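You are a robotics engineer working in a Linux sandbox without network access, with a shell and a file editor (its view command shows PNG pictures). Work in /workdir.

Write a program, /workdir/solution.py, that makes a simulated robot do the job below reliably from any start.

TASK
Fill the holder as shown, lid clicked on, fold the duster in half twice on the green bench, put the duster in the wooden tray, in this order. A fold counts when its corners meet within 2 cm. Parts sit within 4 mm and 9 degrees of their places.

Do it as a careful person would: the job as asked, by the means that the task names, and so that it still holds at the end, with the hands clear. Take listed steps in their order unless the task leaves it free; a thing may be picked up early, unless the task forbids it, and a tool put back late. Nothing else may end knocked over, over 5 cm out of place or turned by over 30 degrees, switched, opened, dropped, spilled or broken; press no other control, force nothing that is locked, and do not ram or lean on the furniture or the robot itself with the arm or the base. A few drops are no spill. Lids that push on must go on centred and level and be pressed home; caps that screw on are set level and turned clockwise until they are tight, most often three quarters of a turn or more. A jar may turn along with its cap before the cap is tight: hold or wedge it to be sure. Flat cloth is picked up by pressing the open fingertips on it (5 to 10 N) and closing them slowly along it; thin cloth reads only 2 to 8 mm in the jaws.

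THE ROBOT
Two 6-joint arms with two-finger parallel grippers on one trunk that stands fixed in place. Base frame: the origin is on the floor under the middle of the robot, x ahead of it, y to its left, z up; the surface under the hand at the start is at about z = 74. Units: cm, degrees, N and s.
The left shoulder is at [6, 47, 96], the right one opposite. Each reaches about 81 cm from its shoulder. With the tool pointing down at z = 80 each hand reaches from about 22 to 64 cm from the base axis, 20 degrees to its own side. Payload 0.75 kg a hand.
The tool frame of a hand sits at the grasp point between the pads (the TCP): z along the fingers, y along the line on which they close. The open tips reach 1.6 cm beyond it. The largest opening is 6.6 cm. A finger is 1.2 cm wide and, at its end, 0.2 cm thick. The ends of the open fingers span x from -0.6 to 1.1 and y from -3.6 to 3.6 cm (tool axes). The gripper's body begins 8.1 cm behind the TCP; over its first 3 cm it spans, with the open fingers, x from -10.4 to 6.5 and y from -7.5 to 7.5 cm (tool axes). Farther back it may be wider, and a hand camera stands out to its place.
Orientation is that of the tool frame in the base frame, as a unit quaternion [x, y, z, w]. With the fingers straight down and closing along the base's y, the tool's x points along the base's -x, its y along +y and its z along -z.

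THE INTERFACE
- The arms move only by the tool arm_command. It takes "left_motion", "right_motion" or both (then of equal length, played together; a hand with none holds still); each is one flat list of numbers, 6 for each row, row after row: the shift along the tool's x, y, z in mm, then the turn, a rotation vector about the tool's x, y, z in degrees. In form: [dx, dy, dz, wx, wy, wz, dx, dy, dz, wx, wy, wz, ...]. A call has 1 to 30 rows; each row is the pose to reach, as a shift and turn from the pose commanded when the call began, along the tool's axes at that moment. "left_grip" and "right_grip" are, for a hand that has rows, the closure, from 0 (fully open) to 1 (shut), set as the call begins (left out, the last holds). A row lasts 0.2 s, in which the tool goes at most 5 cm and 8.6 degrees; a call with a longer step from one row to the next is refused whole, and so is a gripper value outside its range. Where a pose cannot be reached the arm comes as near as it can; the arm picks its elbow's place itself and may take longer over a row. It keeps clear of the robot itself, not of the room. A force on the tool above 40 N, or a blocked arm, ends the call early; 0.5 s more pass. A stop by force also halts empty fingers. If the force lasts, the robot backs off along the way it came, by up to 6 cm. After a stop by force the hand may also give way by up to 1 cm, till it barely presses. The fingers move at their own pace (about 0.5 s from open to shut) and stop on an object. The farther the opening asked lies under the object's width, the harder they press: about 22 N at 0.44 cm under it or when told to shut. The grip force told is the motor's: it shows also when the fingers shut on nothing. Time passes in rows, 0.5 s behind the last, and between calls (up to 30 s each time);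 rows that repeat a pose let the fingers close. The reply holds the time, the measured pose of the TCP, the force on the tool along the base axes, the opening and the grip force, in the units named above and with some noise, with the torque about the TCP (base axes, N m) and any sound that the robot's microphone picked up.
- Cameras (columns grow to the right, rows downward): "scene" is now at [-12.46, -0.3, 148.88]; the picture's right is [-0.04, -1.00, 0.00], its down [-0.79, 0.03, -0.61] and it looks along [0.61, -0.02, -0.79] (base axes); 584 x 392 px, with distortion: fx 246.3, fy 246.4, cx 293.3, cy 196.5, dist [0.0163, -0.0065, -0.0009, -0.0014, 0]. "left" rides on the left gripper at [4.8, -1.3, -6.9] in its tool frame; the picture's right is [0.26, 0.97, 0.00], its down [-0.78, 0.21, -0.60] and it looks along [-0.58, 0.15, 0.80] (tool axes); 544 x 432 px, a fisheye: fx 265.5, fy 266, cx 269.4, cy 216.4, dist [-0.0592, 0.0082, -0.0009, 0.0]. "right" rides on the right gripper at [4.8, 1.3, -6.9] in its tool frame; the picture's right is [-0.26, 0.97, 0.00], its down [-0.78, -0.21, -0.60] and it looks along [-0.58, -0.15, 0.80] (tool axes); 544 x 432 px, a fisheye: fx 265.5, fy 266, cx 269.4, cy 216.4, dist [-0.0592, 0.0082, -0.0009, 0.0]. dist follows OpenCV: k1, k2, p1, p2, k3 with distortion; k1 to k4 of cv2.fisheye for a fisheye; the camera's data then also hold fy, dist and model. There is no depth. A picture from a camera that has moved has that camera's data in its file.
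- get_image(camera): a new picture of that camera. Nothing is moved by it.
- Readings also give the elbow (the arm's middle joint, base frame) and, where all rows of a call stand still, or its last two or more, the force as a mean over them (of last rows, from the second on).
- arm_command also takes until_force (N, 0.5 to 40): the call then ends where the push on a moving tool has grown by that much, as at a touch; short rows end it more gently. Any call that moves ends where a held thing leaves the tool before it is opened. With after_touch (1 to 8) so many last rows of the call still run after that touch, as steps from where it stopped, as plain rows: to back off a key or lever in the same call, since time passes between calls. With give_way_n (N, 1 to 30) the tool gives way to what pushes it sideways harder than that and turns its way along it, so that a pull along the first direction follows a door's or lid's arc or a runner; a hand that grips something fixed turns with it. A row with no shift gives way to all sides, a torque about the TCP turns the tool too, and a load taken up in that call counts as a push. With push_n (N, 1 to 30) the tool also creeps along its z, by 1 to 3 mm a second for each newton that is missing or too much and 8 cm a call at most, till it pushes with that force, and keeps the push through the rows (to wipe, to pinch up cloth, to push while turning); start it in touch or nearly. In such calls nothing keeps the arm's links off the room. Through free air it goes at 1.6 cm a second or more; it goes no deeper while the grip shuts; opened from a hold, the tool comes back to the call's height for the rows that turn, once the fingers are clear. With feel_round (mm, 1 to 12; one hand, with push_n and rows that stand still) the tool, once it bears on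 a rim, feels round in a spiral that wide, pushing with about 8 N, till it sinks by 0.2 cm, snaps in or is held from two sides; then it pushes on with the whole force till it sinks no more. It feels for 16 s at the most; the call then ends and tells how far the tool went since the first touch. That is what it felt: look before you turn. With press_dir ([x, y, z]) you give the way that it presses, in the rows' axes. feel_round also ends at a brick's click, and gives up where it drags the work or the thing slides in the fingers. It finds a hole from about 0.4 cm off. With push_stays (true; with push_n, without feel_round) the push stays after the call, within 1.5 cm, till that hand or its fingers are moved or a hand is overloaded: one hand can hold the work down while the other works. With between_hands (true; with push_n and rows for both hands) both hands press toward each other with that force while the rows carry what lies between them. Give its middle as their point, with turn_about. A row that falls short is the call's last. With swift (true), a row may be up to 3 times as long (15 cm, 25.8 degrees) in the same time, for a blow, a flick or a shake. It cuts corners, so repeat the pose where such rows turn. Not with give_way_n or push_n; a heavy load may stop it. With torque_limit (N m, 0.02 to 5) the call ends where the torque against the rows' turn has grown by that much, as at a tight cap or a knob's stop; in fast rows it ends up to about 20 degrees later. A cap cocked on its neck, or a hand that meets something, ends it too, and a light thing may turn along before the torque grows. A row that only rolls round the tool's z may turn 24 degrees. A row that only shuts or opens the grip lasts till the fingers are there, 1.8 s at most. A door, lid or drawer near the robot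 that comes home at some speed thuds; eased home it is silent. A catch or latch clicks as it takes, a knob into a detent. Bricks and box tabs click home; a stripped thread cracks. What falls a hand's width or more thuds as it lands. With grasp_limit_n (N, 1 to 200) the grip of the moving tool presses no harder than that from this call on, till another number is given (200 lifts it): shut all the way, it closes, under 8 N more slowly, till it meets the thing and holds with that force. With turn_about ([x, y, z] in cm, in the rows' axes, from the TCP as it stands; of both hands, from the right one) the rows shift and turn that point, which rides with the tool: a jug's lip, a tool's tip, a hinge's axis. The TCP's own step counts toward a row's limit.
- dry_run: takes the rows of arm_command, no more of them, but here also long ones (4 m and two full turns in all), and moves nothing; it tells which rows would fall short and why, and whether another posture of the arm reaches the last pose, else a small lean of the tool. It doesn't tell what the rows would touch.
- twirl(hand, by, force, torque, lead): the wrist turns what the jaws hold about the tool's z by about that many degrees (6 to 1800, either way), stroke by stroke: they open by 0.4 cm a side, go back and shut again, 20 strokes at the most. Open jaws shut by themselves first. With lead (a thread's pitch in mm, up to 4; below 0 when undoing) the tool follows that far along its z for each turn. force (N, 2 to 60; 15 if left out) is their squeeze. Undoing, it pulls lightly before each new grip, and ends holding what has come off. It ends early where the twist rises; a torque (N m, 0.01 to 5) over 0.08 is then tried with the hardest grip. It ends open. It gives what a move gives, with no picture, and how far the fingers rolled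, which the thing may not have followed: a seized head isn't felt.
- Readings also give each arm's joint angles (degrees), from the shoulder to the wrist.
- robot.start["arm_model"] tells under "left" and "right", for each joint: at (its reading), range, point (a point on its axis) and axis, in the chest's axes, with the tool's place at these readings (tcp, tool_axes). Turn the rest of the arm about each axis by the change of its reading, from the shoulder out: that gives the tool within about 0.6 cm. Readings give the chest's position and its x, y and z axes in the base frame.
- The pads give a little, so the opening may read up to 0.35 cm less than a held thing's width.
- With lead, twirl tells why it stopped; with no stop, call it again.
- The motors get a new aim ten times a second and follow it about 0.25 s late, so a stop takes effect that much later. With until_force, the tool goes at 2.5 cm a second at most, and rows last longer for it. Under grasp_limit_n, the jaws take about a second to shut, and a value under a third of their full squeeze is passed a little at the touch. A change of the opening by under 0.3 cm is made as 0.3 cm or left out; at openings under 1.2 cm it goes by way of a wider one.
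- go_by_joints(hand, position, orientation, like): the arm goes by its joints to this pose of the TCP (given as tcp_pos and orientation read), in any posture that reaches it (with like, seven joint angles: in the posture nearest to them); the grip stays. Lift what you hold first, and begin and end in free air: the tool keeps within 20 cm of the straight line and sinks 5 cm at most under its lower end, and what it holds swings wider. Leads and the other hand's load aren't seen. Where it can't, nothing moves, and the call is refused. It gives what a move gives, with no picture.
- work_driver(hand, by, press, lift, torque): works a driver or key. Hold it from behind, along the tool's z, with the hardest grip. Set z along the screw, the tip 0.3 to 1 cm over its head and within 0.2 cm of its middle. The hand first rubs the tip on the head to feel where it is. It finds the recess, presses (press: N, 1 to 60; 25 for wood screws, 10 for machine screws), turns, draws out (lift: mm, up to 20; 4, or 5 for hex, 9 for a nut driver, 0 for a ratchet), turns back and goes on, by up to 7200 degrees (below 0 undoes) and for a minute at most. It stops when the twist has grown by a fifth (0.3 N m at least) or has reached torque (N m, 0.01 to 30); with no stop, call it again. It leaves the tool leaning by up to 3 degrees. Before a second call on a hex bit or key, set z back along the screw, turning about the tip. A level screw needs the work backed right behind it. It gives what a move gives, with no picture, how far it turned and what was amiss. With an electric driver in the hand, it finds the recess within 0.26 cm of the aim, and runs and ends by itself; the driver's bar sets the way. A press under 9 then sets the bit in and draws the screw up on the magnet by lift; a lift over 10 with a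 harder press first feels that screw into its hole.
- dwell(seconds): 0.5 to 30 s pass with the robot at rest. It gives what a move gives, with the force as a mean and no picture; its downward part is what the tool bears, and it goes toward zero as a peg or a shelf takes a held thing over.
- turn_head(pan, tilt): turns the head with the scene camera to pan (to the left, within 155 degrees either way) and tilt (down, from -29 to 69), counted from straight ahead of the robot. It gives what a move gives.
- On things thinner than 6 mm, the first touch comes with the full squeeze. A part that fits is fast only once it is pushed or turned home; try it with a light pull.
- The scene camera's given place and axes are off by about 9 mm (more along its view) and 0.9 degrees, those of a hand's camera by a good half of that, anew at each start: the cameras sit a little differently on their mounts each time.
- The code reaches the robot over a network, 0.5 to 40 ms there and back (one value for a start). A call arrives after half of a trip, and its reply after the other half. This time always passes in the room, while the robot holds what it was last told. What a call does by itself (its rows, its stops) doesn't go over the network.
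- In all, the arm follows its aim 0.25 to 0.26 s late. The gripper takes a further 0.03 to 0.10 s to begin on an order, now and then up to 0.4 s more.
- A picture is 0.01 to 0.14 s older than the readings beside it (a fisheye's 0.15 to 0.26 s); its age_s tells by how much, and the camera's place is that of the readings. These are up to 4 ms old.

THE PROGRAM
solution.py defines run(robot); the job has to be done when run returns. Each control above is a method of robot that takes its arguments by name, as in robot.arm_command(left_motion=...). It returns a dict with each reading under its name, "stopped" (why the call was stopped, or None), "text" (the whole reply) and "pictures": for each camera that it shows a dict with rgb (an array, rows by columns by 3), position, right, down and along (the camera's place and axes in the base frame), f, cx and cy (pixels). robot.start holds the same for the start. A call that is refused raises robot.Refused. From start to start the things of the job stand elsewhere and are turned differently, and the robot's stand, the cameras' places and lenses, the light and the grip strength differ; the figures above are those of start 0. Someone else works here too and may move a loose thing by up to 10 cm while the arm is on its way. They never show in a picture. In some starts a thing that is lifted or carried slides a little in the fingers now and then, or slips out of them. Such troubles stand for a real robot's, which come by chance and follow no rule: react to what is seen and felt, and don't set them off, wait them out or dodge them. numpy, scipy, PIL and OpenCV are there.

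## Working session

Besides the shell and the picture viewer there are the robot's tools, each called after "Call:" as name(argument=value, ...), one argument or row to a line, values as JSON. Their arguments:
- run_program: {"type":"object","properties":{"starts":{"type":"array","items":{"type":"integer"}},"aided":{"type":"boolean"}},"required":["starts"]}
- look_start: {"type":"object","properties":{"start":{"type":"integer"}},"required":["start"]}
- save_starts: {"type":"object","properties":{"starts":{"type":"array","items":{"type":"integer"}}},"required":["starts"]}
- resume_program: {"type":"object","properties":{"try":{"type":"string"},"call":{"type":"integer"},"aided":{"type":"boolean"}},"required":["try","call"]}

Start 0 reads:
t: 0.0
left_tcp_pos: [38.72, 29.69, 97.55]
left_orientation: [0.002, 1.0, 0.005, -0.009]
left_wrist_force: [0.3, 0.7, 0.4]
left_wrist_torque: [0.0, 0.04, -0.03]
left_width: 6.6
left_gripper_force: 0.0
left_joint angles: [27.9, 4.8, 0.0, 100.4, 0.0, 76.0, 27.6]
left_elbow: [13.49, 43.11, 125.39]
right_tcp_pos: [33.87, -9.55, 99.29]
right_orientation: [-0.002, 1.0, -0.009, -0.005]
right_wrist_force: [-0.1, 0.2, 0.3]
right_wrist_torque: [0.04, -0.02, 0.03]
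right_width: 6.6
right_gripper_force: 0.0
right_joint angles: [53.4, 22.9, 0.0, 71.0, -0.1, 87.3, 53.2]
right_elbow: [16.21, -33.2, 121.3]
chest position: [-0.0, 0.01, 96.0]
chest axes: [[1.0, -0.0002, 0.0], [0.0002, 1.0, 0.0], [0.0, 0.0, 1.0]]
head pan, tilt: [-2.1, 52.5]
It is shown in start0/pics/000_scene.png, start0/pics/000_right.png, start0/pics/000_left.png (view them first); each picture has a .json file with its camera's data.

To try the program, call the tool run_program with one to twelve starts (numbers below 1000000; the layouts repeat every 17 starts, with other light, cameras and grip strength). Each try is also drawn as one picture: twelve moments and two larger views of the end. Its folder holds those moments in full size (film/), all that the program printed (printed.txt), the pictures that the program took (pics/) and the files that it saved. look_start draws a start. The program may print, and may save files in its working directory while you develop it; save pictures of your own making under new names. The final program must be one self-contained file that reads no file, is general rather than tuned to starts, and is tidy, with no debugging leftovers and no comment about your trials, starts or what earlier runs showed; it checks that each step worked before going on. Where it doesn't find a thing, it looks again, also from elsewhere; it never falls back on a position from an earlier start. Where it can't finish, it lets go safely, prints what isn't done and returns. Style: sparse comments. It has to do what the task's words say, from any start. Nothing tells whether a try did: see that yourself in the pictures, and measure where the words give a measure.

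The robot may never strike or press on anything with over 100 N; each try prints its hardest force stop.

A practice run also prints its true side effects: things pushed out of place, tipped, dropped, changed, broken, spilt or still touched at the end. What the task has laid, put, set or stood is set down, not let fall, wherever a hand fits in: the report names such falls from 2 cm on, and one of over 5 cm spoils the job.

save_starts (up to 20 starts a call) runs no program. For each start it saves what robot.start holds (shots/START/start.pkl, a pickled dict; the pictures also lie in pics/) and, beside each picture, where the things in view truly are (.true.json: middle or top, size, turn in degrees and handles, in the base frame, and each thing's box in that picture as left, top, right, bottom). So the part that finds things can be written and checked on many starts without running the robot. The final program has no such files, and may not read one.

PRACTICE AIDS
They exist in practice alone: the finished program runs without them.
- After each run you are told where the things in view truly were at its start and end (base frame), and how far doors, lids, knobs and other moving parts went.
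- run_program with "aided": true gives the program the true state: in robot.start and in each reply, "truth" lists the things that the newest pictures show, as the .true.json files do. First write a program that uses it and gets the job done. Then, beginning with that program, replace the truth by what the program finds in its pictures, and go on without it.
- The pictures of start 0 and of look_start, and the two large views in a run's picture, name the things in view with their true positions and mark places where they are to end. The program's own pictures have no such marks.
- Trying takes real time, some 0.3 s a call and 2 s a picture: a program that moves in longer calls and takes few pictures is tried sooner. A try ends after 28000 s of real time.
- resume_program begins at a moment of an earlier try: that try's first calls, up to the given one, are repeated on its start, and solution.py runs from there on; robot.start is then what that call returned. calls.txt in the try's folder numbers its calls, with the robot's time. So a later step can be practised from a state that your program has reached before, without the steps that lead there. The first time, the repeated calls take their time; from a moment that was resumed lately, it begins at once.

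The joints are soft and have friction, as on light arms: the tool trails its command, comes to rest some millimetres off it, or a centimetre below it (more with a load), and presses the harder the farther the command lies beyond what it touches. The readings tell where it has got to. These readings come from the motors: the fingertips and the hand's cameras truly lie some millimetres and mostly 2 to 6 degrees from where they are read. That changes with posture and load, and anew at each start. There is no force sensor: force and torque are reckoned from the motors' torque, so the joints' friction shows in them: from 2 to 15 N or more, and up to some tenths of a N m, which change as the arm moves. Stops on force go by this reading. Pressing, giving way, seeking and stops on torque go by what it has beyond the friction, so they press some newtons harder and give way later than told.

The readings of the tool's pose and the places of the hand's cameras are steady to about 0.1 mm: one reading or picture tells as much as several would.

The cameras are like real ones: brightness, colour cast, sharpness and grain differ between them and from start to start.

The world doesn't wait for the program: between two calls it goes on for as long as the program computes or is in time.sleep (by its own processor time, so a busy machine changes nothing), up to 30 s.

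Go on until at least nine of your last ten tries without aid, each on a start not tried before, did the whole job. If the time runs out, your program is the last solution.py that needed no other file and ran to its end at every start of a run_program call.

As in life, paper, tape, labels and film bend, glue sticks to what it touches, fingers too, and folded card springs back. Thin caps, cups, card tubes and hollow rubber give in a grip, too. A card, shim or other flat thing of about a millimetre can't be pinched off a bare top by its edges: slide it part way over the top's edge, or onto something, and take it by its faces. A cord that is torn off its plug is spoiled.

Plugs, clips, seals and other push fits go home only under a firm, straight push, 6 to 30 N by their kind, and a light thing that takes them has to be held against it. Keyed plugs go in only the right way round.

```bash
cd /workdir; ls -laR . | head -50; cat start0/pics/*.json; nproc; python3 -c "import cv2, scipy, numpy; print(cv2.__version__, scipy.__version__, numpy.__version__)"
```

```text
.:
total 16
drwxr-xr-x  4 agent agent 4096 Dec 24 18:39 .
drwxr-xr-x 22 root  root  4096 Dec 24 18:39 ..
drwxr-xr-x  2 agent agent 4096 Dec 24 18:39 pics
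drwxr-xr-x  3 agent agent 4096 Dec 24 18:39 start0

./pics:
total 8
drwxr-xr-x 2 agent agent 4096 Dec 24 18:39 .
drwxr-xr-x 4 agent agent 4096 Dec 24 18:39 ..

./start0:
total 12
drwxr-xr-x 3 agent agent 4096 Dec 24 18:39 .
drwxr-xr-x 4 agent agent 4096 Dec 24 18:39 ..
drwxr-xr-x 2 agent agent 4096 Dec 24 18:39 pics

./start0/pics:
total 968
drwxr-xr-x 2 agent agent   4096 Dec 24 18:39 .
drwxr-xr-x 3 agent agent   4096 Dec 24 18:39 ..
-rw-r--r-- 1 agent agent    269 Jan  1  1970 000_left.json
-rw-r--r-- 1 agent agent 335658 Jan  1  1970 000_left.png
-rw-r--r-- 1 agent agent    271 Jan  1  1970 000_right.json
-rw-r--r-- 1 agent agent 310479 Jan  1  1970 000_right.png
-rw-r--r-- 1 agent agent    276 Jan  1  1970 000_scene.json
-rw-r--r-- 1 agent agent 321478 Jan  1  1970 000_scene.png
{"position": [34.01, 28.42, 104.55], "right": [-0.2533, 0.9673, 0.0137], "down": [0.7864, 0.1976, 0.5852], "along": [0.5634, 0.159, -0.8107], "f": 265.5, "cx": 269.4, "cy": 216.4, "fy": 266.0, "dist": [-0.0592, 0.0082, -0.0009, 0.0], "model": "fisheye", "age_s": 0.242}{"position": [29.2, -8.14, 106.23], "right": [0.2523, 0.9674, -0.0201], "down": [0.7824, -0.1917, 0.5925], "along": [0.5694, -0.1651, -0.8053], "f": 265.5, "cx": 269.4, "cy": 216.4, "fy": 266.0, "dist": [-0.0592, 0.0082, -0.0009, 0.0], "model": "fisheye", "age_s": 0.177}{"position": [-12.46, -0.3, 148.88], "right": [-0.0364, -0.9993, 0.0], "down": [-0.7925, 0.0288, -0.6092], "along": [0.6088, -0.0222, -0.793], "f": 246.3, "cx": 293.3, "cy": 196.5, "fy": 246.4, "dist": [0.0163, -0.0065, -0.0009, -0.0014, 0], "model": "radial", "age_s": 0.039}2
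4.12.0 1.16.1 2.3.5
```

View /workdir/start0/pics/000_scene.png

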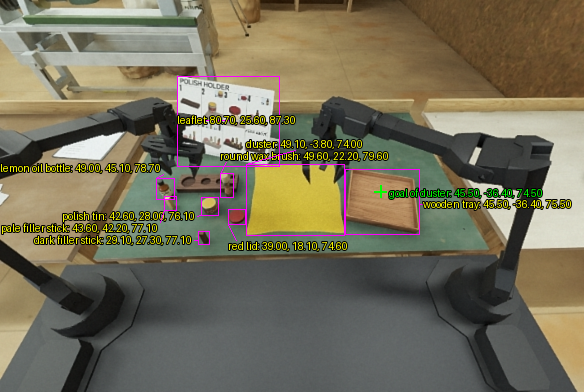

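View /workdir/start0/pics/000_right.png

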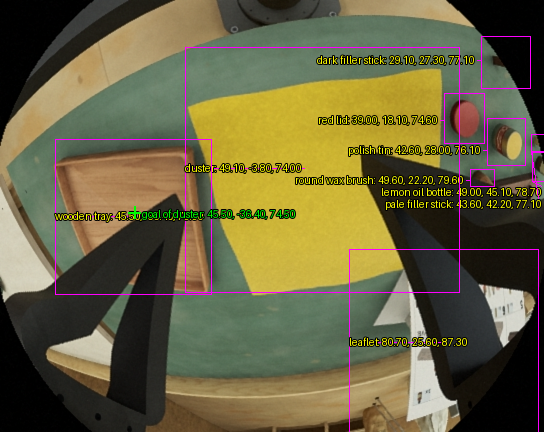

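View /workdir/start0/pics/000_left.png

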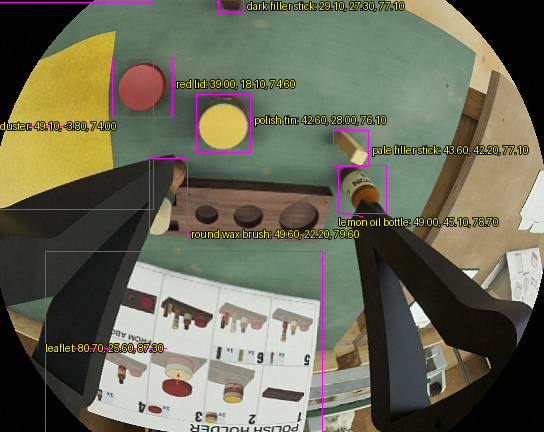

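Call:
save_starts(
  starts=[0,1,2,3,4,5,6,7,8,9,10,11,12,13,14,15,16],
)

```text
shots/0: start.pkl, pics/000_scene.true.json, pics/000_right.true.json, pics/000_left.true.json
shots/1: start.pkl, pics/000_scene.true.json, pics/000_right.true.json, pics/000_left.true.json
shots/2: start.pkl, pics/000_scene.true.json, pics/000_right.true.json, pics/000_left.true.json
shots/3: start.pkl, pics/000_scene.true.json, pics/000_right.true.json, pics/000_left.true.json
shots/4: start.pkl, pics/000_scene.true.json, pics/000_right.true.json, pics/000_left.true.json
shots/5: start.pkl, pics/000_scene.true.json, pics/000_right.true.json, pics/000_left.true.json
shots/6: start.pkl, pics/000_scene.true.json, pics/000_right.true.json, pics/000_left.true.json
shots/7: start.pkl, pics/000_scene.true.json, pics/000_right.true.json, pics/000_left.true.json
shots/8: start.pkl, pics/000_scene.true.json, pics/000_right.true.json, pics/000_left.true.json
shots/9: start.pkl, pics/000_scene.true.json, pics/000_right.true.json, pics/000_left.true.json
shots/10: start.pkl, pics/000_scene.true.json, pics/000_right.true.json, pics/000_left.true.json
shots/11: start.pkl, pics/000_scene.true.json, pics/000_right.true.json, pics/000_left.true.json
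shots/12: start.pkl, pics/000_scene.true.json, pics/000_right.true.json, pics/000_left.true.json
shots/13: start.pkl, pics/000_scene.true.json, pics/000_right.true.json, pics/000_left.true.json
shots/14: start.pkl, pics/000_scene.true.json, pics/000_right.true.json, pics/000_left.true.json
shots/15: start.pkl, pics/000_scene.true.json, pics/000_right.true.json, pics/000_left.true.json
shots/16: start.pkl, pics/000_scene.true.json, pics/000_right.true.json, pics/000_left.true.json
```

Call:
look_start(
  start=1,
)

```text
t: 0.0
left_tcp_pos: [34.88, 23.14, 105.28]
left_orientation: [0.001, 1.0, 0.007, -0.008]
left_wrist_force: [0.0, 0.9, 1.1]
left_wrist_torque: [-0.01, 0.01, 0.03]
left_width: 6.61
left_gripper_force: 0.1
left_joint angles: [39.6, 3.7, 0.0, 86.9, 0.0, 90.6, 39.4]
left_elbow: [12.1, 42.0, 125.6]
right_tcp_pos: [27.21, -9.68, 107.1]
right_orientation: [-0.002, 1.0, -0.009, -0.005]
right_wrist_force: [-0.2, -0.1, -0.1]
right_wrist_torque: [0.0, -0.01, -0.01]
right_width: 6.61
right_gripper_force: 0.2
right_joint angles: [60.4, 15.1, 0.0, 68.0, 0.0, 98.2, 60.1]
right_elbow: [12.7, -35.21, 123.4]
chest position: [0.02, 0.01, 95.99]
chest axes: [[1.0, 0.0, 0.0], [0.0, 1.0, 0.0], [0.0, 0.0, 1.0]]
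head pan, tilt: [16.1, 52.7]
pictures: runs/002_start1/pics/000_scene.png, runs/002_start1/pics/000_right.png, runs/002_start1/pics/000_left.png
```

```bash
cd /workdir; ls -R shots/0 runs; cat shots/0/pics/*.true.json; python3 -c "
import pickle
s=pickle.load(open('shots/0/start.pkl','rb'))
for k,v in s.items():
    if k=='pictures':
        for c,p in v.items(): print(c,{a:(b if a!='rgb' else b.shape) for a,b in p.items()})
    else: print(k,repr(v))
"
```

```text
runs:
002_start1

runs/002_start1:
pics

runs/002_start1/pics:
000_left.json
000_left.png
000_right.json
000_right.png
000_scene.json
000_scene.png

shots/0:
pics
start.pkl

shots/0/pics:
000_left.json
000_left.png
000_left.true.json
000_right.json
000_right.png
000_right.true.json
000_scene.json
000_scene.png
000_scene.true.json
{"time_s": 0.0, "things": [{"name": "polish tin", "centre": [42.6, 28.0, 76.1], "size": [5.2, 5.2, 4.2], "yaw": -127.0, "tilt": 0, "foot_top_z": [74.0, 78.2], "box": [196, 94, 250, 152]}, {"name": "lemon oil bottle", "centre": [49.0, 45.1, 78.7], "size": [3.6, 3.6, 9.4], "yaw": 162.0, "tilt": 0, "foot_top_z": [74.0, 83.4], "box": [338, 165, 386, 213]}, {"name": "round wax brush", "centre": [49.6, 22.2, 79.6], "size": [2.8, 2.8, 11.2], "yaw": -173.0, "tilt": 0, "foot_top_z": [74.0, 85.2], "box": [149, 158, 187, 235]}, {"name": "pale filler stick", "centre": [43.6, 42.2, 77.1], "size": [1.6, 1.6, 6.2], "yaw": 76.0, "tilt": 0, "foot_top_z": [74.0, 80.2], "box": [333, 130, 368, 166]}, {"name": "dark filler stick", "centre": [29.1, 27.3, 77.1], "size": [1.6, 1.6, 6.2], "yaw": -91.0, "tilt": 0, "foot_top_z": [74.0, 80.2], "box": [218, -17, 243, 12]}, {"name": "red lid", "centre": [39.0, 18.1, 74.6], "size": [5.7, 5.7, 1.2], "yaw": 103.0, "tilt": 0, "foot_top_z": [74.0, 75.2], "box": [112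, 57, 172, 117]}, {"name": "duster", "centre": [49.1, -3.8, 74.0], "corners": [[65.7, -21.0, 74.1], [65.8, 13.4, 74.1], [31.6, 14.1, 74.1], [31.5, -20.2, 74.1]], "top_z": 74.4, "own_corners": [[31.6, 14.1, 74.1], [31.5, -20.2, 74.1], [65.7, -21.0, 74.1], [65.8, 13.4, 74.1]], "lies_open": 1.0, "box": [-12, 2, 153, 209]}, {"name": "green bench", "top": [65.0, -3.0, 74.0], "size": [128.0, 80.0], "yaw": -90.0}, {"name": "wooden tray", "top": [45.5, -36.4, 74.5], "size": [23.6, 23.6], "yaw": -105.0}, {"name": "wooden tray", "centre": [45.5, -36.4, 75.5], "size": [25.0, 25.0, 3.0], "yaw": -105.0, "tilt": 0, "foot_top_z": [74.0, 77.0]}, {"name": "leaflet", "centre": [80.7, 25.6, 87.3], "size": [42.0, 19.3, 26.5], "yaw": -107.0, "tilt": 0, "foot_top_z": [74.0, 100.5], "box": [45, 251, 322, 449]}]}{"time_s": 0.0, "things": [{"name": "polish tin", "centre": [42.6, 28.0, 76.1], "size": [5.2, 5.2, 4.2], "yaw": -127.0, "tilt": 0, "foot_top_z": [74.0, 78.2], "box": [487, 118, 525, 165]}, {"name": "lemon oil bottle", "centre": [49.0, 45.1, 78.7], "size": [3.6, 3.6, 9.4], "yaw": 162.0, "tilt": 0, "foot_top_z": [74.0, 83.4], "box": [532, 152, 550, 181]}, {"name": "round wax brush", "centre": [49.6, 22.2, 79.6], "size": [2.8, 2.8, 11.2], "yaw": -173.0, "tilt": 0, "foot_top_z": [74.0, 85.2], "box": [470, 169, 494, 186]}, {"name": "pale filler stick", "centre": [43.6, 42.2, 77.1], "size": [1.6, 1.6, 6.2], "yaw": 76.0, "tilt": 0, "foot_top_z": [74.0, 80.2], "box": [531, 134, 546, 151]}, {"name": "dark filler stick", "centre": [29.1, 27.3, 77.1], "size": [1.6, 1.6, 6.2], "yaw": -91.0, "tilt": 0, "foot_top_z": [74.0, 80.2], "box": [481, 36, 530, 88]}, {"name": "red lid", "centre": [39.0, 18.1, 74.6], "size": [5.7, 5.7, 1.2], "yaw": 103.0, "tilt": 0, "foot_top_z": [74.0, 75.2], "box": [444, 93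, 484, 143]}, {"name": "duster", "centre": [49.1, -3.8, 74.0], "corners": [[65.7, -21.0, 74.1], [65.8, 13.4, 74.1], [31.6, 14.1, 74.1], [31.5, -20.2, 74.1]], "top_z": 74.4, "own_corners": [[31.6, 14.1, 74.1], [31.5, -20.2, 74.1], [65.7, -21.0, 74.1], [65.8, 13.4, 74.1]], "lies_open": 1.0, "box": [185, 47, 459, 292]}, {"name": "green bench", "top": [65.0, -3.0, 74.0], "size": [128.0, 80.0], "yaw": -90.0}, {"name": "wooden tray", "top": [45.5, -36.4, 74.5], "size": [23.6, 23.6], "yaw": -105.0}, {"name": "wooden tray", "centre": [45.5, -36.4, 75.5], "size": [25.0, 25.0, 3.0], "yaw": -105.0, "tilt": 0, "foot_top_z": [74.0, 77.0], "box": [55, 139, 211, 294]}, {"name": "leaflet", "centre": [80.7, 25.6, 87.3], "size": [42.0, 19.3, 26.5], "yaw": -107.0, "tilt": 0, "foot_top_z": [74.0, 100.5], "box": [349, 249, 538, 437]}]}{"time_s": 0.0, "things": [{"name": "polish tin", "centre": [42.6, 28.0, 76.1], "size": [5.2, 5.2, 4.2], "yaw": -127.0, "tilt": 0, "foot_top_z": [74.0, 78.2], "box": [201, 197, 218, 215]}, {"name": "lemon oil bottle", "centre": [49.0, 45.1, 78.7], "size": [3.6, 3.6, 9.4], "yaw": 162.0, "tilt": 0, "foot_top_z": [74.0, 83.4], "box": [156, 178, 174, 199]}, {"name": "round wax brush", "centre": [49.6, 22.2, 79.6], "size": [2.8, 2.8, 11.2], "yaw": -173.0, "tilt": 0, "foot_top_z": [74.0, 85.2], "box": [220, 173, 233, 197]}, {"name": "pale filler stick", "centre": [43.6, 42.2, 77.1], "size": [1.6, 1.6, 6.2], "yaw": 76.0, "tilt": 0, "foot_top_z": [74.0, 80.2], "box": [164, 196, 176, 210]}, {"name": "dark filler stick", "centre": [29.1, 27.3, 77.1], "size": [1.6, 1.6, 6.2], "yaw": -91.0, "tilt": 0, "foot_top_z": [74.0, 80.2], "box": [198, 231, 209, 244]}, {"name": "red lid", "centre": [39.0, 18.1, 74.6], "size": [5.7, 5.7, 1.2], "yaw": 103.0, "tilt": 0, "foot_top_z": [74.0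, 75.2], "box": [228, 209, 245, 224]}, {"name": "duster", "centre": [49.1, -3.8, 74.0], "corners": [[65.7, -21.0, 74.1], [65.8, 13.4, 74.1], [31.6, 14.1, 74.1], [31.5, -20.2, 74.1]], "top_z": 74.4, "own_corners": [[31.6, 14.1, 74.1], [31.5, -20.2, 74.1], [65.7, -21.0, 74.1], [65.8, 13.4, 74.1]], "lies_open": 1.0, "box": [246, 164, 344, 235]}, {"name": "green bench", "top": [65.0, -3.0, 74.0], "size": [128.0, 80.0], "yaw": -90.0}, {"name": "wooden tray", "top": [45.5, -36.4, 74.5], "size": [23.6, 23.6], "yaw": -105.0}, {"name": "wooden tray", "centre": [45.5, -36.4, 75.5], "size": [25.0, 25.0, 3.0], "yaw": -105.0, "tilt": 0, "foot_top_z": [74.0, 77.0], "box": [345, 169, 419, 234]}, {"name": "leaflet", "centre": [80.7, 25.6, 87.3], "size": [42.0, 19.3, 26.5], "yaw": -107.0, "tilt": 0, "foot_top_z": [74.0, 100.5], "box": [177, 76, 279, 166]}]}stopped None
text 't: 0.0\nleft_tcp_pos: [38.72, 29.69, 97.55]\nleft_orientation: [0.002, 1.0, 0.005, -0.009]\nleft_wrist_force: [0.3, 0.7, 0.4]\nleft_wrist_torque: [0.0, 0.04, -0.03]\nleft_width: 6.6\nleft_gripper_force: 0.0\nleft_joint angles: [27.9, 4.8, 0.0, 100.4, 0.0, 76.0, 27.6]\nleft_elbow: [13.49, 43.11, 125.39]\nright_tcp_pos: [33.87, -9.55, 99.29]\nright_orientation: [-0.002, 1.0, -0.009, -0.005]\nright_wrist_force: [-0.1, 0.2, 0.3]\nright_wrist_torque: [0.04, -0.02, 0.03]\nright_width: 6.6\nright_gripper_force: 0.0\nright_joint angles: [53.4, 22.9, 0.0, 71.0, -0.1, 87.3, 53.2]\nright_elbow: [16.21, -33.2, 121.3]\nchest position: [-0.0, 0.01, 96.0]\nchest axes: [[1.0, -0.0002, 0.0], [0.0002, 1.0, 0.0], [0.0, 0.0, 1.0]]\nhead pan, tilt: [-2.1, 52.5]'
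t 0.0
left_tcp_pos [38.72, 29.69, 97.55]
left_orientation [0.002, 1.0, 0.005, -0.009]
left_wrist_force [0.3, 0.7, 0.4]
left_wrist_torque [0.0, 0.04, -0.03]
left_width 6.6
left_gripper_force 0.0
left_joint angles [27.9, 4.8, 0.0, 100.4, 0.0, 76.0, 27.6]
left_elbow [13.49, 43.11, 125.39]
right_tcp_pos [33.87, -9.55, 99.29]
right_orientation [-0.002, 1.0, -0.009, -0.005]
right_wrist_force [-0.1, 0.2, 0.3]
right_wrist_torque [0.04, -0.02, 0.03]
right_width 6.6
right_gripper_force 0.0
right_joint angles [53.4, 22.9, 0.0, 71.0, -0.1, 87.3, 53.2]
right_elbow [16.21, -33.2, 121.3]
chest position [-0.0, 0.01, 96.0]
chest axes [[1.0, -0.0002, 0.0], [0.0002, 1.0, 0.0], [0.0, 0.0, 1.0]]
head pan, tilt [-2.1, 52.5]
scene {'position': array([-12.46,  -0.3 , 148.88]), 'right': array([-0.0364, -0.9993,  0.    ]), 'down': array([-0.7925,  0.0288, -0.6092]), 'along': array([ 0.6088, -0.0222, -0.793 ]), 'f': 246.3, 'cx': 293.3, 'cy': 196.5, 'fy': 246.4, 'dist': array([ 0.0163, -0.0065, -0.0009, -0.0014,  0.    ]), 'model': 'radial', 'age_s': 0.039, 'rgb': (392, 584, 3)}
right {'position': array([ 29.2 ,  -8.14, 106.23]), 'right': array([ 0.2523,  0.9674, -0.0201]), 'down': array([ 0.7824, -0.1917,  0.5925]), 'along': array([ 0.5694, -0.1651, -0.8053]), 'f': 265.5, 'cx': 269.4, 'cy': 216.4, 'fy': 266.0, 'dist': array([-0.0592,  0.0082, -0.0009,  0.    ]), 'model': 'fisheye', 'age_s': 0.177, 'rgb': (432, 544, 3)}
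left {'position': array([ 34.01,  28.42, 104.55]), 'right': array([-0.2533,  0.9673,  0.0137]), 'down': array([0.7864, 0.1976, 0.5852]), 'along': array([ 0.5634,  0.159 , -0.8107]), 'f': 265.5, 'cx': 269.4, 'cy': 216.4, 'fy': 266.0, 'dist': array([-0.0592,  0.0082, -0.0009,  0.    ]), 'model': 'fisheye', 'age_s': 0.242, 'rgb': (432, 544, 3)}
arm_model {'left': {'at': [27.87, 4.78, 0.0, 100.41, -0.01, 75.99, 27.65], 'range': [[-175.0, 175.0], [-104.0, 70.0], [0.0, 0.0], [2.0, 178.0], [-175.0, 175.0], [-105.0, 126.0], [-175.0, 175.0]], 'point': [[6.0, 47.0, -4.8], [6.0, 47.0, 0.0], [6.0, 47.0, 0.0], [13.46, 43.06, 29.4], [30.52, 34.03, 24.16], [39.05, 29.52, 21.53], [38.86, 29.63, 11.06]], 'axis': [[0.0, 0.0, -1.0], [0.4675, 0.884, 0.0], [0.0, 0.0, 0.0], [0.4675, 0.884, 0.0], [-0.8531, 0.4511, 0.2622], [0.4676, 0.884, 0.0002], [0.0182, -0.0099, 0.9998]], 'slides': [False, False, False, False, False, False, False], 'tcp': [38.69, 29.72, 1.56], 'tool_axes': [[-0.9998, 0.0031, 0.0174], [0.0033, 0.9999, 0.0098], [-0.0174, 0.0099, -0.9998]]}, 'right': {'at': [53.39, 22.91, 0.0, 71.02, -0.1, 87.27, 53.15], 'range': [[-175.0, 175.0], [-104.0, 70.0], [0.0, 0.0], [2.0, 178.0], [-175.0, 175.0], [-105.0, 126.0], [-175.0, 175.0]], 'point': [[6.0, -47.0, -4.81], [6.0, -47.0, 0.0], [6.0, -47.0, 0.0], [16.24, -33.22, 25.32], [28.14, -17.21, 23.95], [34.08, -9.2, 23.26], [33.97, -9.39, 12.79]], 'axis': [[0.0, 0.0, 1.0], [-0.8027, 0.5964, 0.0], [0.0, 0.0, 0.0], [-0.8027, 0.5964, 0.0], [0.595, 0.8008, -0.0685], [-0.8028, 0.5963, -0.0017], [-0.0111, -0.0178, -0.9998]], 'slides': [False, False, False, False, False, False, False], 'tcp': [33.87, -9.56, 3.29], 'tool_axes': [[-0.9999, -0.0033, 0.0104], [-0.0035, 0.9998, -0.0178], [-0.0103, -0.0178, -0.9998]]}}
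```

View /workdir/runs/002_start1/pics/000_scene.png

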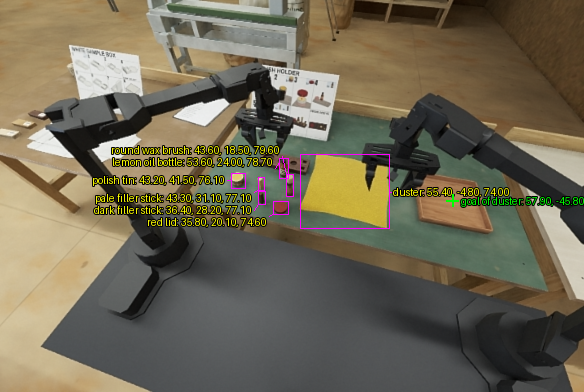

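```bash
cd /workdir; cat > tab.py <<'E'
import json,pickle,numpy as np
for s in range(17):
    T={}
    for c in ['scene','left','right']:
        for t in json.load(open(f'shots/{s}/pics/000_{c}.true.json'))['things']:
            T[t['name']+('_top' if 'top' in t else '')]=t
    st=pickle.load(open(f'shots/{s}/start.pkl','rb'))
    print('==',s,st['left_tcp_pos'],st['right_tcp_pos'],st['head pan, tilt'] if 'head pan, tilt' in st else st['text'].split('\n')[-1], st['pictures']['scene']['position'])
    for n,t in T.items():
        print('  ',n,t.get('centre',t.get('top')),t.get('size'),t.get('yaw'),t.get('corners',''))
E
python3 tab.py; python3 - <<'E'
import cv2,numpy as np
ims=[cv2.imread(f'/workdir/shots/{s}/pics/000_scene.png') for s in range(17)]
ims.append(ims[0]*0)
for k in range(2):
    m=np.vstack([np.hstack(ims[9*k+3*r:9*k+3*r+3]) for r in range(3)])
    cv2.imwrite(f'/workdir/pics/m{k}.png',m)
E
```

```text
== 0 [38.72, 29.69, 97.55] [33.87, -9.55, 99.29] [-2.1, 52.5] [-12.46  -0.3  148.88]
   polish tin [42.6, 28.0, 76.1] [5.2, 5.2, 4.2] -127.0 
   lemon oil bottle [49.0, 45.1, 78.7] [3.6, 3.6, 9.4] 162.0 
   round wax brush [49.6, 22.2, 79.6] [2.8, 2.8, 11.2] -173.0 
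   pale filler stick [43.6, 42.2, 77.1] [1.6, 1.6, 6.2] 76.0 
   dark filler stick [29.1, 27.3, 77.1] [1.6, 1.6, 6.2] -91.0 
   red lid [39.0, 18.1, 74.6] [5.7, 5.7, 1.2] 103.0 
   duster [49.1, -3.8, 74.0] None None [[65.7, -21.0, 74.1], [65.8, 13.4, 74.1], [31.6, 14.1, 74.1], [31.5, -20.2, 74.1]]
   green bench_top [65.0, -3.0, 74.0] [128.0, 80.0] -90.0 
   wooden tray_top [45.5, -36.4, 74.5] [23.6, 23.6] -105.0 
   wooden tray [45.5, -36.4, 75.5] [25.0, 25.0, 3.0] -105.0 
   leaflet [80.7, 25.6, 87.3] [42.0, 19.3, 26.5] -107.0 
== 1 [34.88, 23.14, 105.28] [27.21, -9.68, 107.1] [16.1, 52.7] [-12.8    2.28 148.84]
   polish tin [43.2, 41.5, 76.1] [5.2, 5.2, 4.2] 173.0 
   lemon oil bottle [53.6, 24.0, 78.7] [3.6, 3.6, 9.4] 21.0 
   round wax brush [43.6, 18.5, 79.6] [2.8, 2.8, 11.2] 106.0 
   pale filler stick [43.3, 31.1, 77.1] [1.6, 1.6, 6.2] -120.0 
   dark filler stick [36.4, 28.2, 77.1] [1.6, 1.6, 6.2] -25.0 
   red lid [35.8, 20.1, 74.6] [5.7, 5.7, 1.2] -146.0 
   duster [55.4, -4.8, 74.0] None None [[72.5, -21.5, 74.1], [71.6, 12.8, 74.1], [37.5, 12.7, 74.1], [38.3, -21.7, 74.1]]
   green bench_top [70.0, -8.0, 74.0] [128.0, 80.0] -90.0 
   wooden tray_top [57.9, -45.8, 74.5] [23.6, 23.6] -88.0 
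== 2 [34.93, 22.97, 102.08] [33.56, -10.91, 99.59] [-1.0, 45.9] [-11.75  -0.17 149.86]
   polish tin [53.2, 21.0, 76.1] [5.2, 5.2, 4.2] 99.0 
   lemon oil bottle [38.3, 22.6, 78.7] [3.6, 3.6, 9.4] 89.0 
   round wax brush [40.6, 45.1, 79.6] [2.8, 2.8, 11.2] -74.0 
   pale filler stick [47.9, 21.5, 77.1] [1.6, 1.6, 6.2] 169.0 
   dark filler stick [48.9, 38.5, 77.1] [1.6, 1.6, 6.2] 12.0 
   red lid [37.9, 31.0, 74.6] [5.7, 5.7, 1.2] 60.0 
   duster [56.7, -9.5, 74.0] None None [[73.6, -26.3, 74.1], [73.1, 8.0, 74.1], [38.9, 8.1, 74.1], [39.5, -26.3, 74.1]]
   green bench_top [70.0, -8.0, 74.0] [128.0, 80.0] -90.0 
   wooden tray_top [47.2, -46.2, 74.5] [23.6, 23.6] -80.0 
== 3 [35.29, 37.52, 99.42] [35.05, 1.07, 95.15] [-0.5, 60.3] [-1.3430e+01 -6.0000e-02  1.4781e+02]
   polish tin [36.4, 29.0, 76.1] [5.2, 5.2, 4.2] -5.0 
   lemon oil bottle [26.7, 48.6, 78.7] [3.6, 3.6, 9.4] 24.0 
   round wax brush [24.7, 40.5, 79.6] [2.8, 2.8, 11.2] -137.0 
   pale filler stick [30.2, 33.5, 77.1] [1.6, 1.6, 6.2] -83.0 
   dark filler stick [39.6, 57.8, 77.1] [1.6, 1.6, 6.2] -53.0 
   red lid [27.3, 26.4, 74.6] [5.7, 5.7, 1.2] 106.0 
   duster [39.9, 1.3, 74.0] None None [[58.1, -14.1, 74.1], [54.8, 20.0, 74.1], [20.8, 17.4, 74.1], [24.1, -16.8, 74.1]]
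   green bench_top [60.0, 2.0, 74.0] [128.0, 80.0] -90.0 
   wooden tray [47.4, -35.8, 75.5] [25.0, 25.0, 3.0] -75.0 
== 4 [36.51, 20.23, 101.61] [28.22, -5.95, 107.76] [-0.7, 47.1] [-1.1870e+01 -1.0000e-01  1.4967e+02]
   polish tin [45.1, 20.2, 76.1] [5.2, 5.2, 4.2] 174.0 
   lemon oil bottle [28.2, 36.7, 78.7] [3.6, 3.6, 9.4] 114.0 
   round wax brush [55.0, 48.4, 79.6] [2.8, 2.8, 11.2] 48.0 
   pale filler stick [42.3, 38.7, 77.1] [1.6, 1.6, 6.2] -110.0 
   dark filler stick [47.3, 27.7, 77.1] [1.6, 1.6, 6.2] 65.0 
   red lid [36.2, 23.6, 74.6] [5.7, 5.7, 1.2] 104.0 
   duster [43.7, -6.0, 74.0] None None [[60.7, 10.7, 74.1], [26.7, 12.4, 74.1], [25.7, -22.0, 74.1], [59.9, -23.5, 74.1]]
   green bench_top [65.0, -3.0, 74.0] [128.0, 80.0] -90.0 
   wooden tray_top [55.1, -39.1, 74.5] [23.6, 23.6] -94.0 
== 5 [28.1, 6.73, 105.73] [30.42, -18.05, 107.59] [3.9, 40.4] [-11.27   0.65 150.74]
   polish tin [44.1, 8.6, 76.1] [5.2, 5.2, 4.2] 127.0 
   lemon oil bottle [52.2, 24.5, 78.7] [3.6, 3.6, 9.4] 74.0 
   round wax brush [38.4, 35.4, 79.6] [2.8, 2.8, 11.2] 77.0 
   pale filler stick [51.1, 16.3, 77.1] [1.6, 1.6, 6.2] -40.0 
   dark filler stick [38.1, 15.2, 77.1] [1.6, 1.6, 6.2] -160.0 
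   red lid [41.0, 26.1, 74.6] [5.7, 5.7, 1.2] -126.0 
   duster [49.4, -19.0, 74.0] None None [[66.5, -2.2, 74.1], [32.3, -0.7, 74.1], [31.5, -35.0, 74.1], [65.6, -36.5, 74.1]]
   green bench_top [70.0, -18.0, 74.0] [128.0, 80.0] -90.0 
   wooden tray_top [45.8, -51.6, 74.5] [23.6, 23.6] -97.0 
== 6 [38.93, 27.84, 98.4] [34.1, -8.73, 98.95] [-2.8, 48.6] [-12.04  -0.42 149.45]
   polish tin [36.8, 20.0, 76.1] [5.2, 5.2, 4.2] -139.0 
   lemon oil bottle [41.1, 50.0, 78.7] [3.6, 3.6, 9.4] -65.0 
   round wax brush [36.8, 40.2, 79.6] [2.8, 2.8, 11.2] -2.0 
   pale filler stick [35.2, 29.8, 77.1] [1.6, 1.6, 6.2] 56.0 
   dark filler stick [26.9, 17.9, 77.1] [1.6, 1.6, 6.2] 130.0 
   red lid [44.6, 35.4, 74.6] [5.7, 5.7, 1.2] -28.0 
   duster [49.3, -4.4, 74.0] None None [[66.8, 12.0, 74.1], [32.7, 14.3, 74.1], [31.0, -20.0, 74.1], [65.1, -22.3, 74.1]]
   green bench_top [65.0, -3.0, 74.0] [128.0, 80.0] -90.0 
   wooden tray_top [52.8, -41.4, 74.5] [23.6, 23.6] -63.0 
   wooden tray [52.8, -41.4, 75.5] [25.0, 25.0, 3.0] -63.0 
== 7 [36.18, 20.93, 102.24] [33.23, -11.85, 103.33] [-6.5, 63.3] [-13.9   -0.77 147.44]
   polish tin [41.7, 12.3, 76.1] [5.2, 5.2, 4.2] 31.0 
   lemon oil bottle [36.5, 31.3, 78.7] [3.6, 3.6, 9.4] -80.0 
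   round wax brush [49.4, 38.6, 79.6] [2.8, 2.8, 11.2] 31.0 
   pale filler stick [48.8, 17.7, 77.1] [1.6, 1.6, 6.2] -63.0 
   dark filler stick [40.7, 42.2, 77.1] [1.6, 1.6, 6.2] 78.0 
   red lid [29.4, 21.4, 74.6] [5.7, 5.7, 1.2] -35.0 
   duster [45.6, -12.7, 74.0] None None [[64.0, 2.6, 74.1], [30.1, 7.0, 74.1], [26.4, -27.2, 74.1], [60.3, -31.5, 74.1]]
   green bench_top [65.0, -13.0, 74.0] [128.0, 80.0] -90.0 
   wooden tray_top [41.0, -50.3, 74.5] [23.6, 23.6] -83.0 
   leaflet [76.7, 17.8, 87.3] [42.0, 19.3, 26.5] -96.0 
== 8 [34.9, 22.98, 101.22] [34.88, -4.66, 102.7] [-1.2, 45.7] [-11.73  -0.18 149.89]
   polish tin [40.7, 20.7, 76.1] [5.2, 5.2, 4.2] -104.0 
   lemon oil bottle [41.3, 39.5, 78.7] [3.6, 3.6, 9.4] -97.0 
   round wax brush [49.6, 29.5, 79.6] [2.8, 2.8, 11.2] 103.0 
   pale filler stick [37.8, 32.3, 77.1] [1.6, 1.6, 6.2] 117.0 
   dark filler stick [56.9, 46.0, 77.1] [1.6, 1.6, 6.2] -82.0 
   red lid [29.5, 40.2, 74.6] [5.7, 5.7, 1.2] 76.0 
   duster [47.6, -4.9, 74.0] None None [[64.6, 11.8, 74.1], [30.5, 13.4, 74.1], [29.7, -20.9, 74.1], [63.8, -22.4, 74.1]]
   green bench_top [65.0, -3.0, 74.0] [128.0, 80.0] -90.0 
   wooden tray_top [55.9, -43.3, 74.5] [23.6, 23.6] -63.0 
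== 9 [44.46, 31.05, 98.18] [34.35, -7.67, 100.05] [-2.9, 47.2] [-11.89  -0.45 149.65]
   polish tin [40.1, 29.4, 76.1] [5.2, 5.2, 4.2] 36.0 
   lemon oil bottle [41.5, 17.8, 78.7] [3.6, 3.6, 9.4] 180.0 
   round wax brush [41.0, 39.8, 79.6] [2.8, 2.8, 11.2] -85.0 
   pale filler stick [32.5, 30.5, 77.1] [1.6, 1.6, 6.2] -55.0 
   dark filler stick [47.7, 43.1, 77.1] [1.6, 1.6, 6.2] 42.0 
   red lid [41.7, 47.8, 74.6] [5.7, 5.7, 1.2] 80.0 
   duster [44.3, -3.4, 74.0] None None [[62.2, -19.3, 74.1], [59.7, 15.0, 74.1], [25.5, 13.2, 74.1], [28.0, -21.1, 74.1]]
   green bench_top [65.0, -3.0, 74.0] [128.0, 80.0] -90.0 
   wooden tray_top [55.9, -44.2, 74.5] [23.6, 23.6] -75.0 
== 10 [31.67, 15.82, 104.21] [32.8, -13.07, 104.98] [6.2, 45.6] [-11.78   0.97 149.91]
   polish tin [39.9, 10.6, 76.1] [5.2, 5.2, 4.2] 103.0 
   lemon oil bottle [42.5, 20.4, 78.7] [3.6, 3.6, 9.4] 161.0 
   round wax brush [31.6, 20.5, 79.6] [2.8, 2.8, 11.2] 103.0 
   pale filler stick [33.5, 12.0, 77.1] [1.6, 1.6, 6.2] -106.0 
   dark filler stick [31.2, 25.6, 77.1] [1.6, 1.6, 6.2] -178.0 
   red lid [32.7, 31.7, 74.6] [5.7, 5.7, 1.2] -170.0 
   duster [47.2, -11.3, 74.0] None None [[65.1, 4.6, 74.1], [31.1, 7.9, 74.1], [28.5, -26.4, 74.1], [62.5, -29.7, 74.1]]
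   green bench_top [65.0, -13.0, 74.0] [128.0, 80.0] -90.0 
   wooden tray_top [47.5, -51.8, 74.5] [23.6, 23.6] -89.0 
== 11 [39.59, 27.8, 107.17] [28.41, -4.86, 108.08] [2.6, 50.4] [-12.23   0.39 149.17]
   polish tin [35.1, 24.8, 76.1] [5.2, 5.2, 4.2] 22.0 
   lemon oil bottle [48.4, 53.8, 78.7] [3.6, 3.6, 9.4] 93.0 
   round wax brush [30.6, 33.6, 79.6] [2.8, 2.8, 11.2] 143.0 
   pale filler stick [44.1, 39.8, 77.1] [1.6, 1.6, 6.2] 136.0 
   dark filler stick [49.9, 26.8, 77.1] [1.6, 1.6, 6.2] 64.0 
   red lid [42.7, 46.4, 74.6] [5.7, 5.7, 1.2] 31.0 
   duster [42.2, 2.1, 74.0] None None [[58.6, -15.2, 74.1], [59.1, 19.1, 74.1], [24.9, 20.2, 74.1], [24.5, -14.2, 74.1]]
   green bench_top [65.0, 2.0, 74.0] [128.0, 80.0] -90.0 
   wooden tray_top [51.3, -38.0, 74.5] [23.6, 23.6] -67.0 
   leaflet [70.9, 42.9, 87.3] [42.0, 19.3, 26.5] -92.0 
== 12 [37.74, 32.23, 100.73] [34.44, -7.09, 101.43] [-2.1, 62.7] [-13.78  -0.25 147.51]
   polish tin [27.4, 36.7, 76.1] [5.2, 5.2, 4.2] -134.0 
   lemon oil bottle [26.7, 26.8, 78.7] [3.6, 3.6, 9.4] 75.0 
   round wax brush [38.6, 44.1, 79.6] [2.8, 2.8, 11.2] 120.0 
   pale filler stick [32.4, 51.0, 77.1] [1.6, 1.6, 6.2] -79.0 
   dark filler stick [37.2, 35.7, 77.1] [1.6, 1.6, 6.2] 15.0 
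   red lid [31.7, 19.6, 74.6] [5.7, 5.7, 1.2] 16.0 
   duster [40.2, -0.9, 74.0] None None [[57.2, 15.8, 74.1], [23.2, 17.5, 74.1], [22.2, -16.9, 74.1], [56.4, -18.5, 74.1]]
   green bench_top [60.0, -3.0, 74.0] [128.0, 80.0] -90.0 
   wooden tray_top [51.3, -44.4, 74.5] [23.6, 23.6] -96.0 
== 13 [31.95, 27.06, 108.18] [35.01, -2.1, 100.06] [1.6, 51.7] [-12.37   0.23 148.98]
   polish tin [45.0, 33.1, 76.1] [5.2, 5.2, 4.2] -153.0 
   lemon oil bottle [44.9, 61.3, 78.7] [3.6, 3.6, 9.4] 135.0 
   round wax brush [48.6, 40.9, 79.6] [2.8, 2.8, 11.2] -35.0 
   pale filler stick [49.1, 54.9, 77.1] [1.6, 1.6, 6.2] -142.0 
   dark filler stick [36.3, 27.8, 77.1] [1.6, 1.6, 6.2] -67.0 
   red lid [33.7, 49.2, 74.6] [5.7, 5.7, 1.2] 39.0 
   duster [43.5, 4.9, 74.0] None None [[61.0, 21.2, 74.1], [26.9, 23.7, 74.1], [25.1, -10.6, 74.1], [59.2, -13.1, 74.1]]
   green bench_top [65.0, 7.0, 74.0] [128.0, 80.0] -90.0 
   wooden tray_top [48.6, -33.5, 74.5] [23.6, 23.6] -78.0 
   wooden tray [48.6, -33.5, 75.5] [25.0, 25.0, 3.0] -78.0 
== 14 [34.49, 23.67, 105.58] [28.41, -4.33, 107.18] [-0.4, 54.0] [-1.2630e+01 -5.0000e-02  1.4866e+02]
   polish tin [42.9, 17.9, 76.1] [5.2, 5.2, 4.2] -173.0 
   lemon oil bottle [39.8, 43.7, 78.7] [3.6, 3.6, 9.4] 147.0 
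   round wax brush [44.9, 34.7, 79.6] [2.8, 2.8, 11.2] -68.0 
   pale filler stick [45.1, 24.0, 77.1] [1.6, 1.6, 6.2] -115.0 
   dark filler stick [28.2, 32.2, 77.1] [1.6, 1.6, 6.2] -125.0 
   red lid [37.4, 34.0, 74.6] [5.7, 5.7, 1.2] -174.0 
   duster [47.0, -3.1, 74.0] None None [[63.5, -20.3, 74.1], [63.8, 14.0, 74.1], [29.7, 14.9, 74.1], [29.4, -19.5, 74.1]]
   green bench_top [65.0, -3.0, 74.0] [128.0, 80.0] -90.0 
   wooden tray_top [44.2, -36.3, 74.5] [23.6, 23.6] -78.0 
== 15 [31.37, 16.54, 105.89] [32.44, -13.92, 100.25] [0.2, 44.9] [-1.1660e+01  2.0000e-02  1.5002e+02]
   polish tin [50.6, 19.8, 76.1] [5.2, 5.2, 4.2] -44.0 
   lemon oil bottle [49.5, 37.3, 78.7] [3.6, 3.6, 9.4] -25.0 
   round wax brush [45.6, 43.9, 79.6] [2.8, 2.8, 11.2] 40.0 
   pale filler stick [42.0, 25.2, 77.1] [1.6, 1.6, 6.2] -129.0 
   dark filler stick [47.6, 12.2, 77.1] [1.6, 1.6, 6.2] -66.0 
   red lid [37.2, 17.6, 74.6] [5.7, 5.7, 1.2] 103.0 
   duster [49.2, -9.6, 74.1] None None [[66.3, 7.0, 74.1], [32.3, 8.8, 74.1], [31.2, -25.4, 74.1], [64.7, -26.2, 76.4]]
   green bench_top [70.0, -8.0, 74.0] [128.0, 80.0] -90.0 
   wooden tray_top [56.8, -42.1, 74.5] [23.6, 23.6] -72.0 
== 16 [30.73, 17.65, 106.61] [28.33, -5.55, 107.98] [-2.1, 40.2] [-11.25  -0.35 150.77]
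   polish tin [29.6, 44.4, 76.1] [5.2, 5.2, 4.2] -161.0 
   lemon oil bottle [31.5, 35.6, 78.7] [3.6, 3.6, 9.4] 123.0 
   round wax brush [39.4, 25.9, 79.6] [2.8, 2.8, 11.2] -45.0 
   pale filler stick [62.4, 42.0, 77.1] [1.6, 1.6, 6.2] -164.0 
   dark filler stick [51.9, 11.2, 77.1] [1.6, 1.6, 6.2] -22.0 
   red lid [40.8, 16.4, 74.6] [5.7, 5.7, 1.2] -148.0 
   duster [47.0, -8.1, 74.0] None None [[63.5, -25.3, 74.1], [63.7, 9.0, 74.1], [29.7, 9.9, 74.1], [29.4, -24.5, 74.1]]
   green bench_top [65.0, -8.0, 74.0] [128.0, 80.0] -90.0 
   wooden tray_top [50.7, -43.2, 74.5] [23.6, 23.6] -99.0 
```

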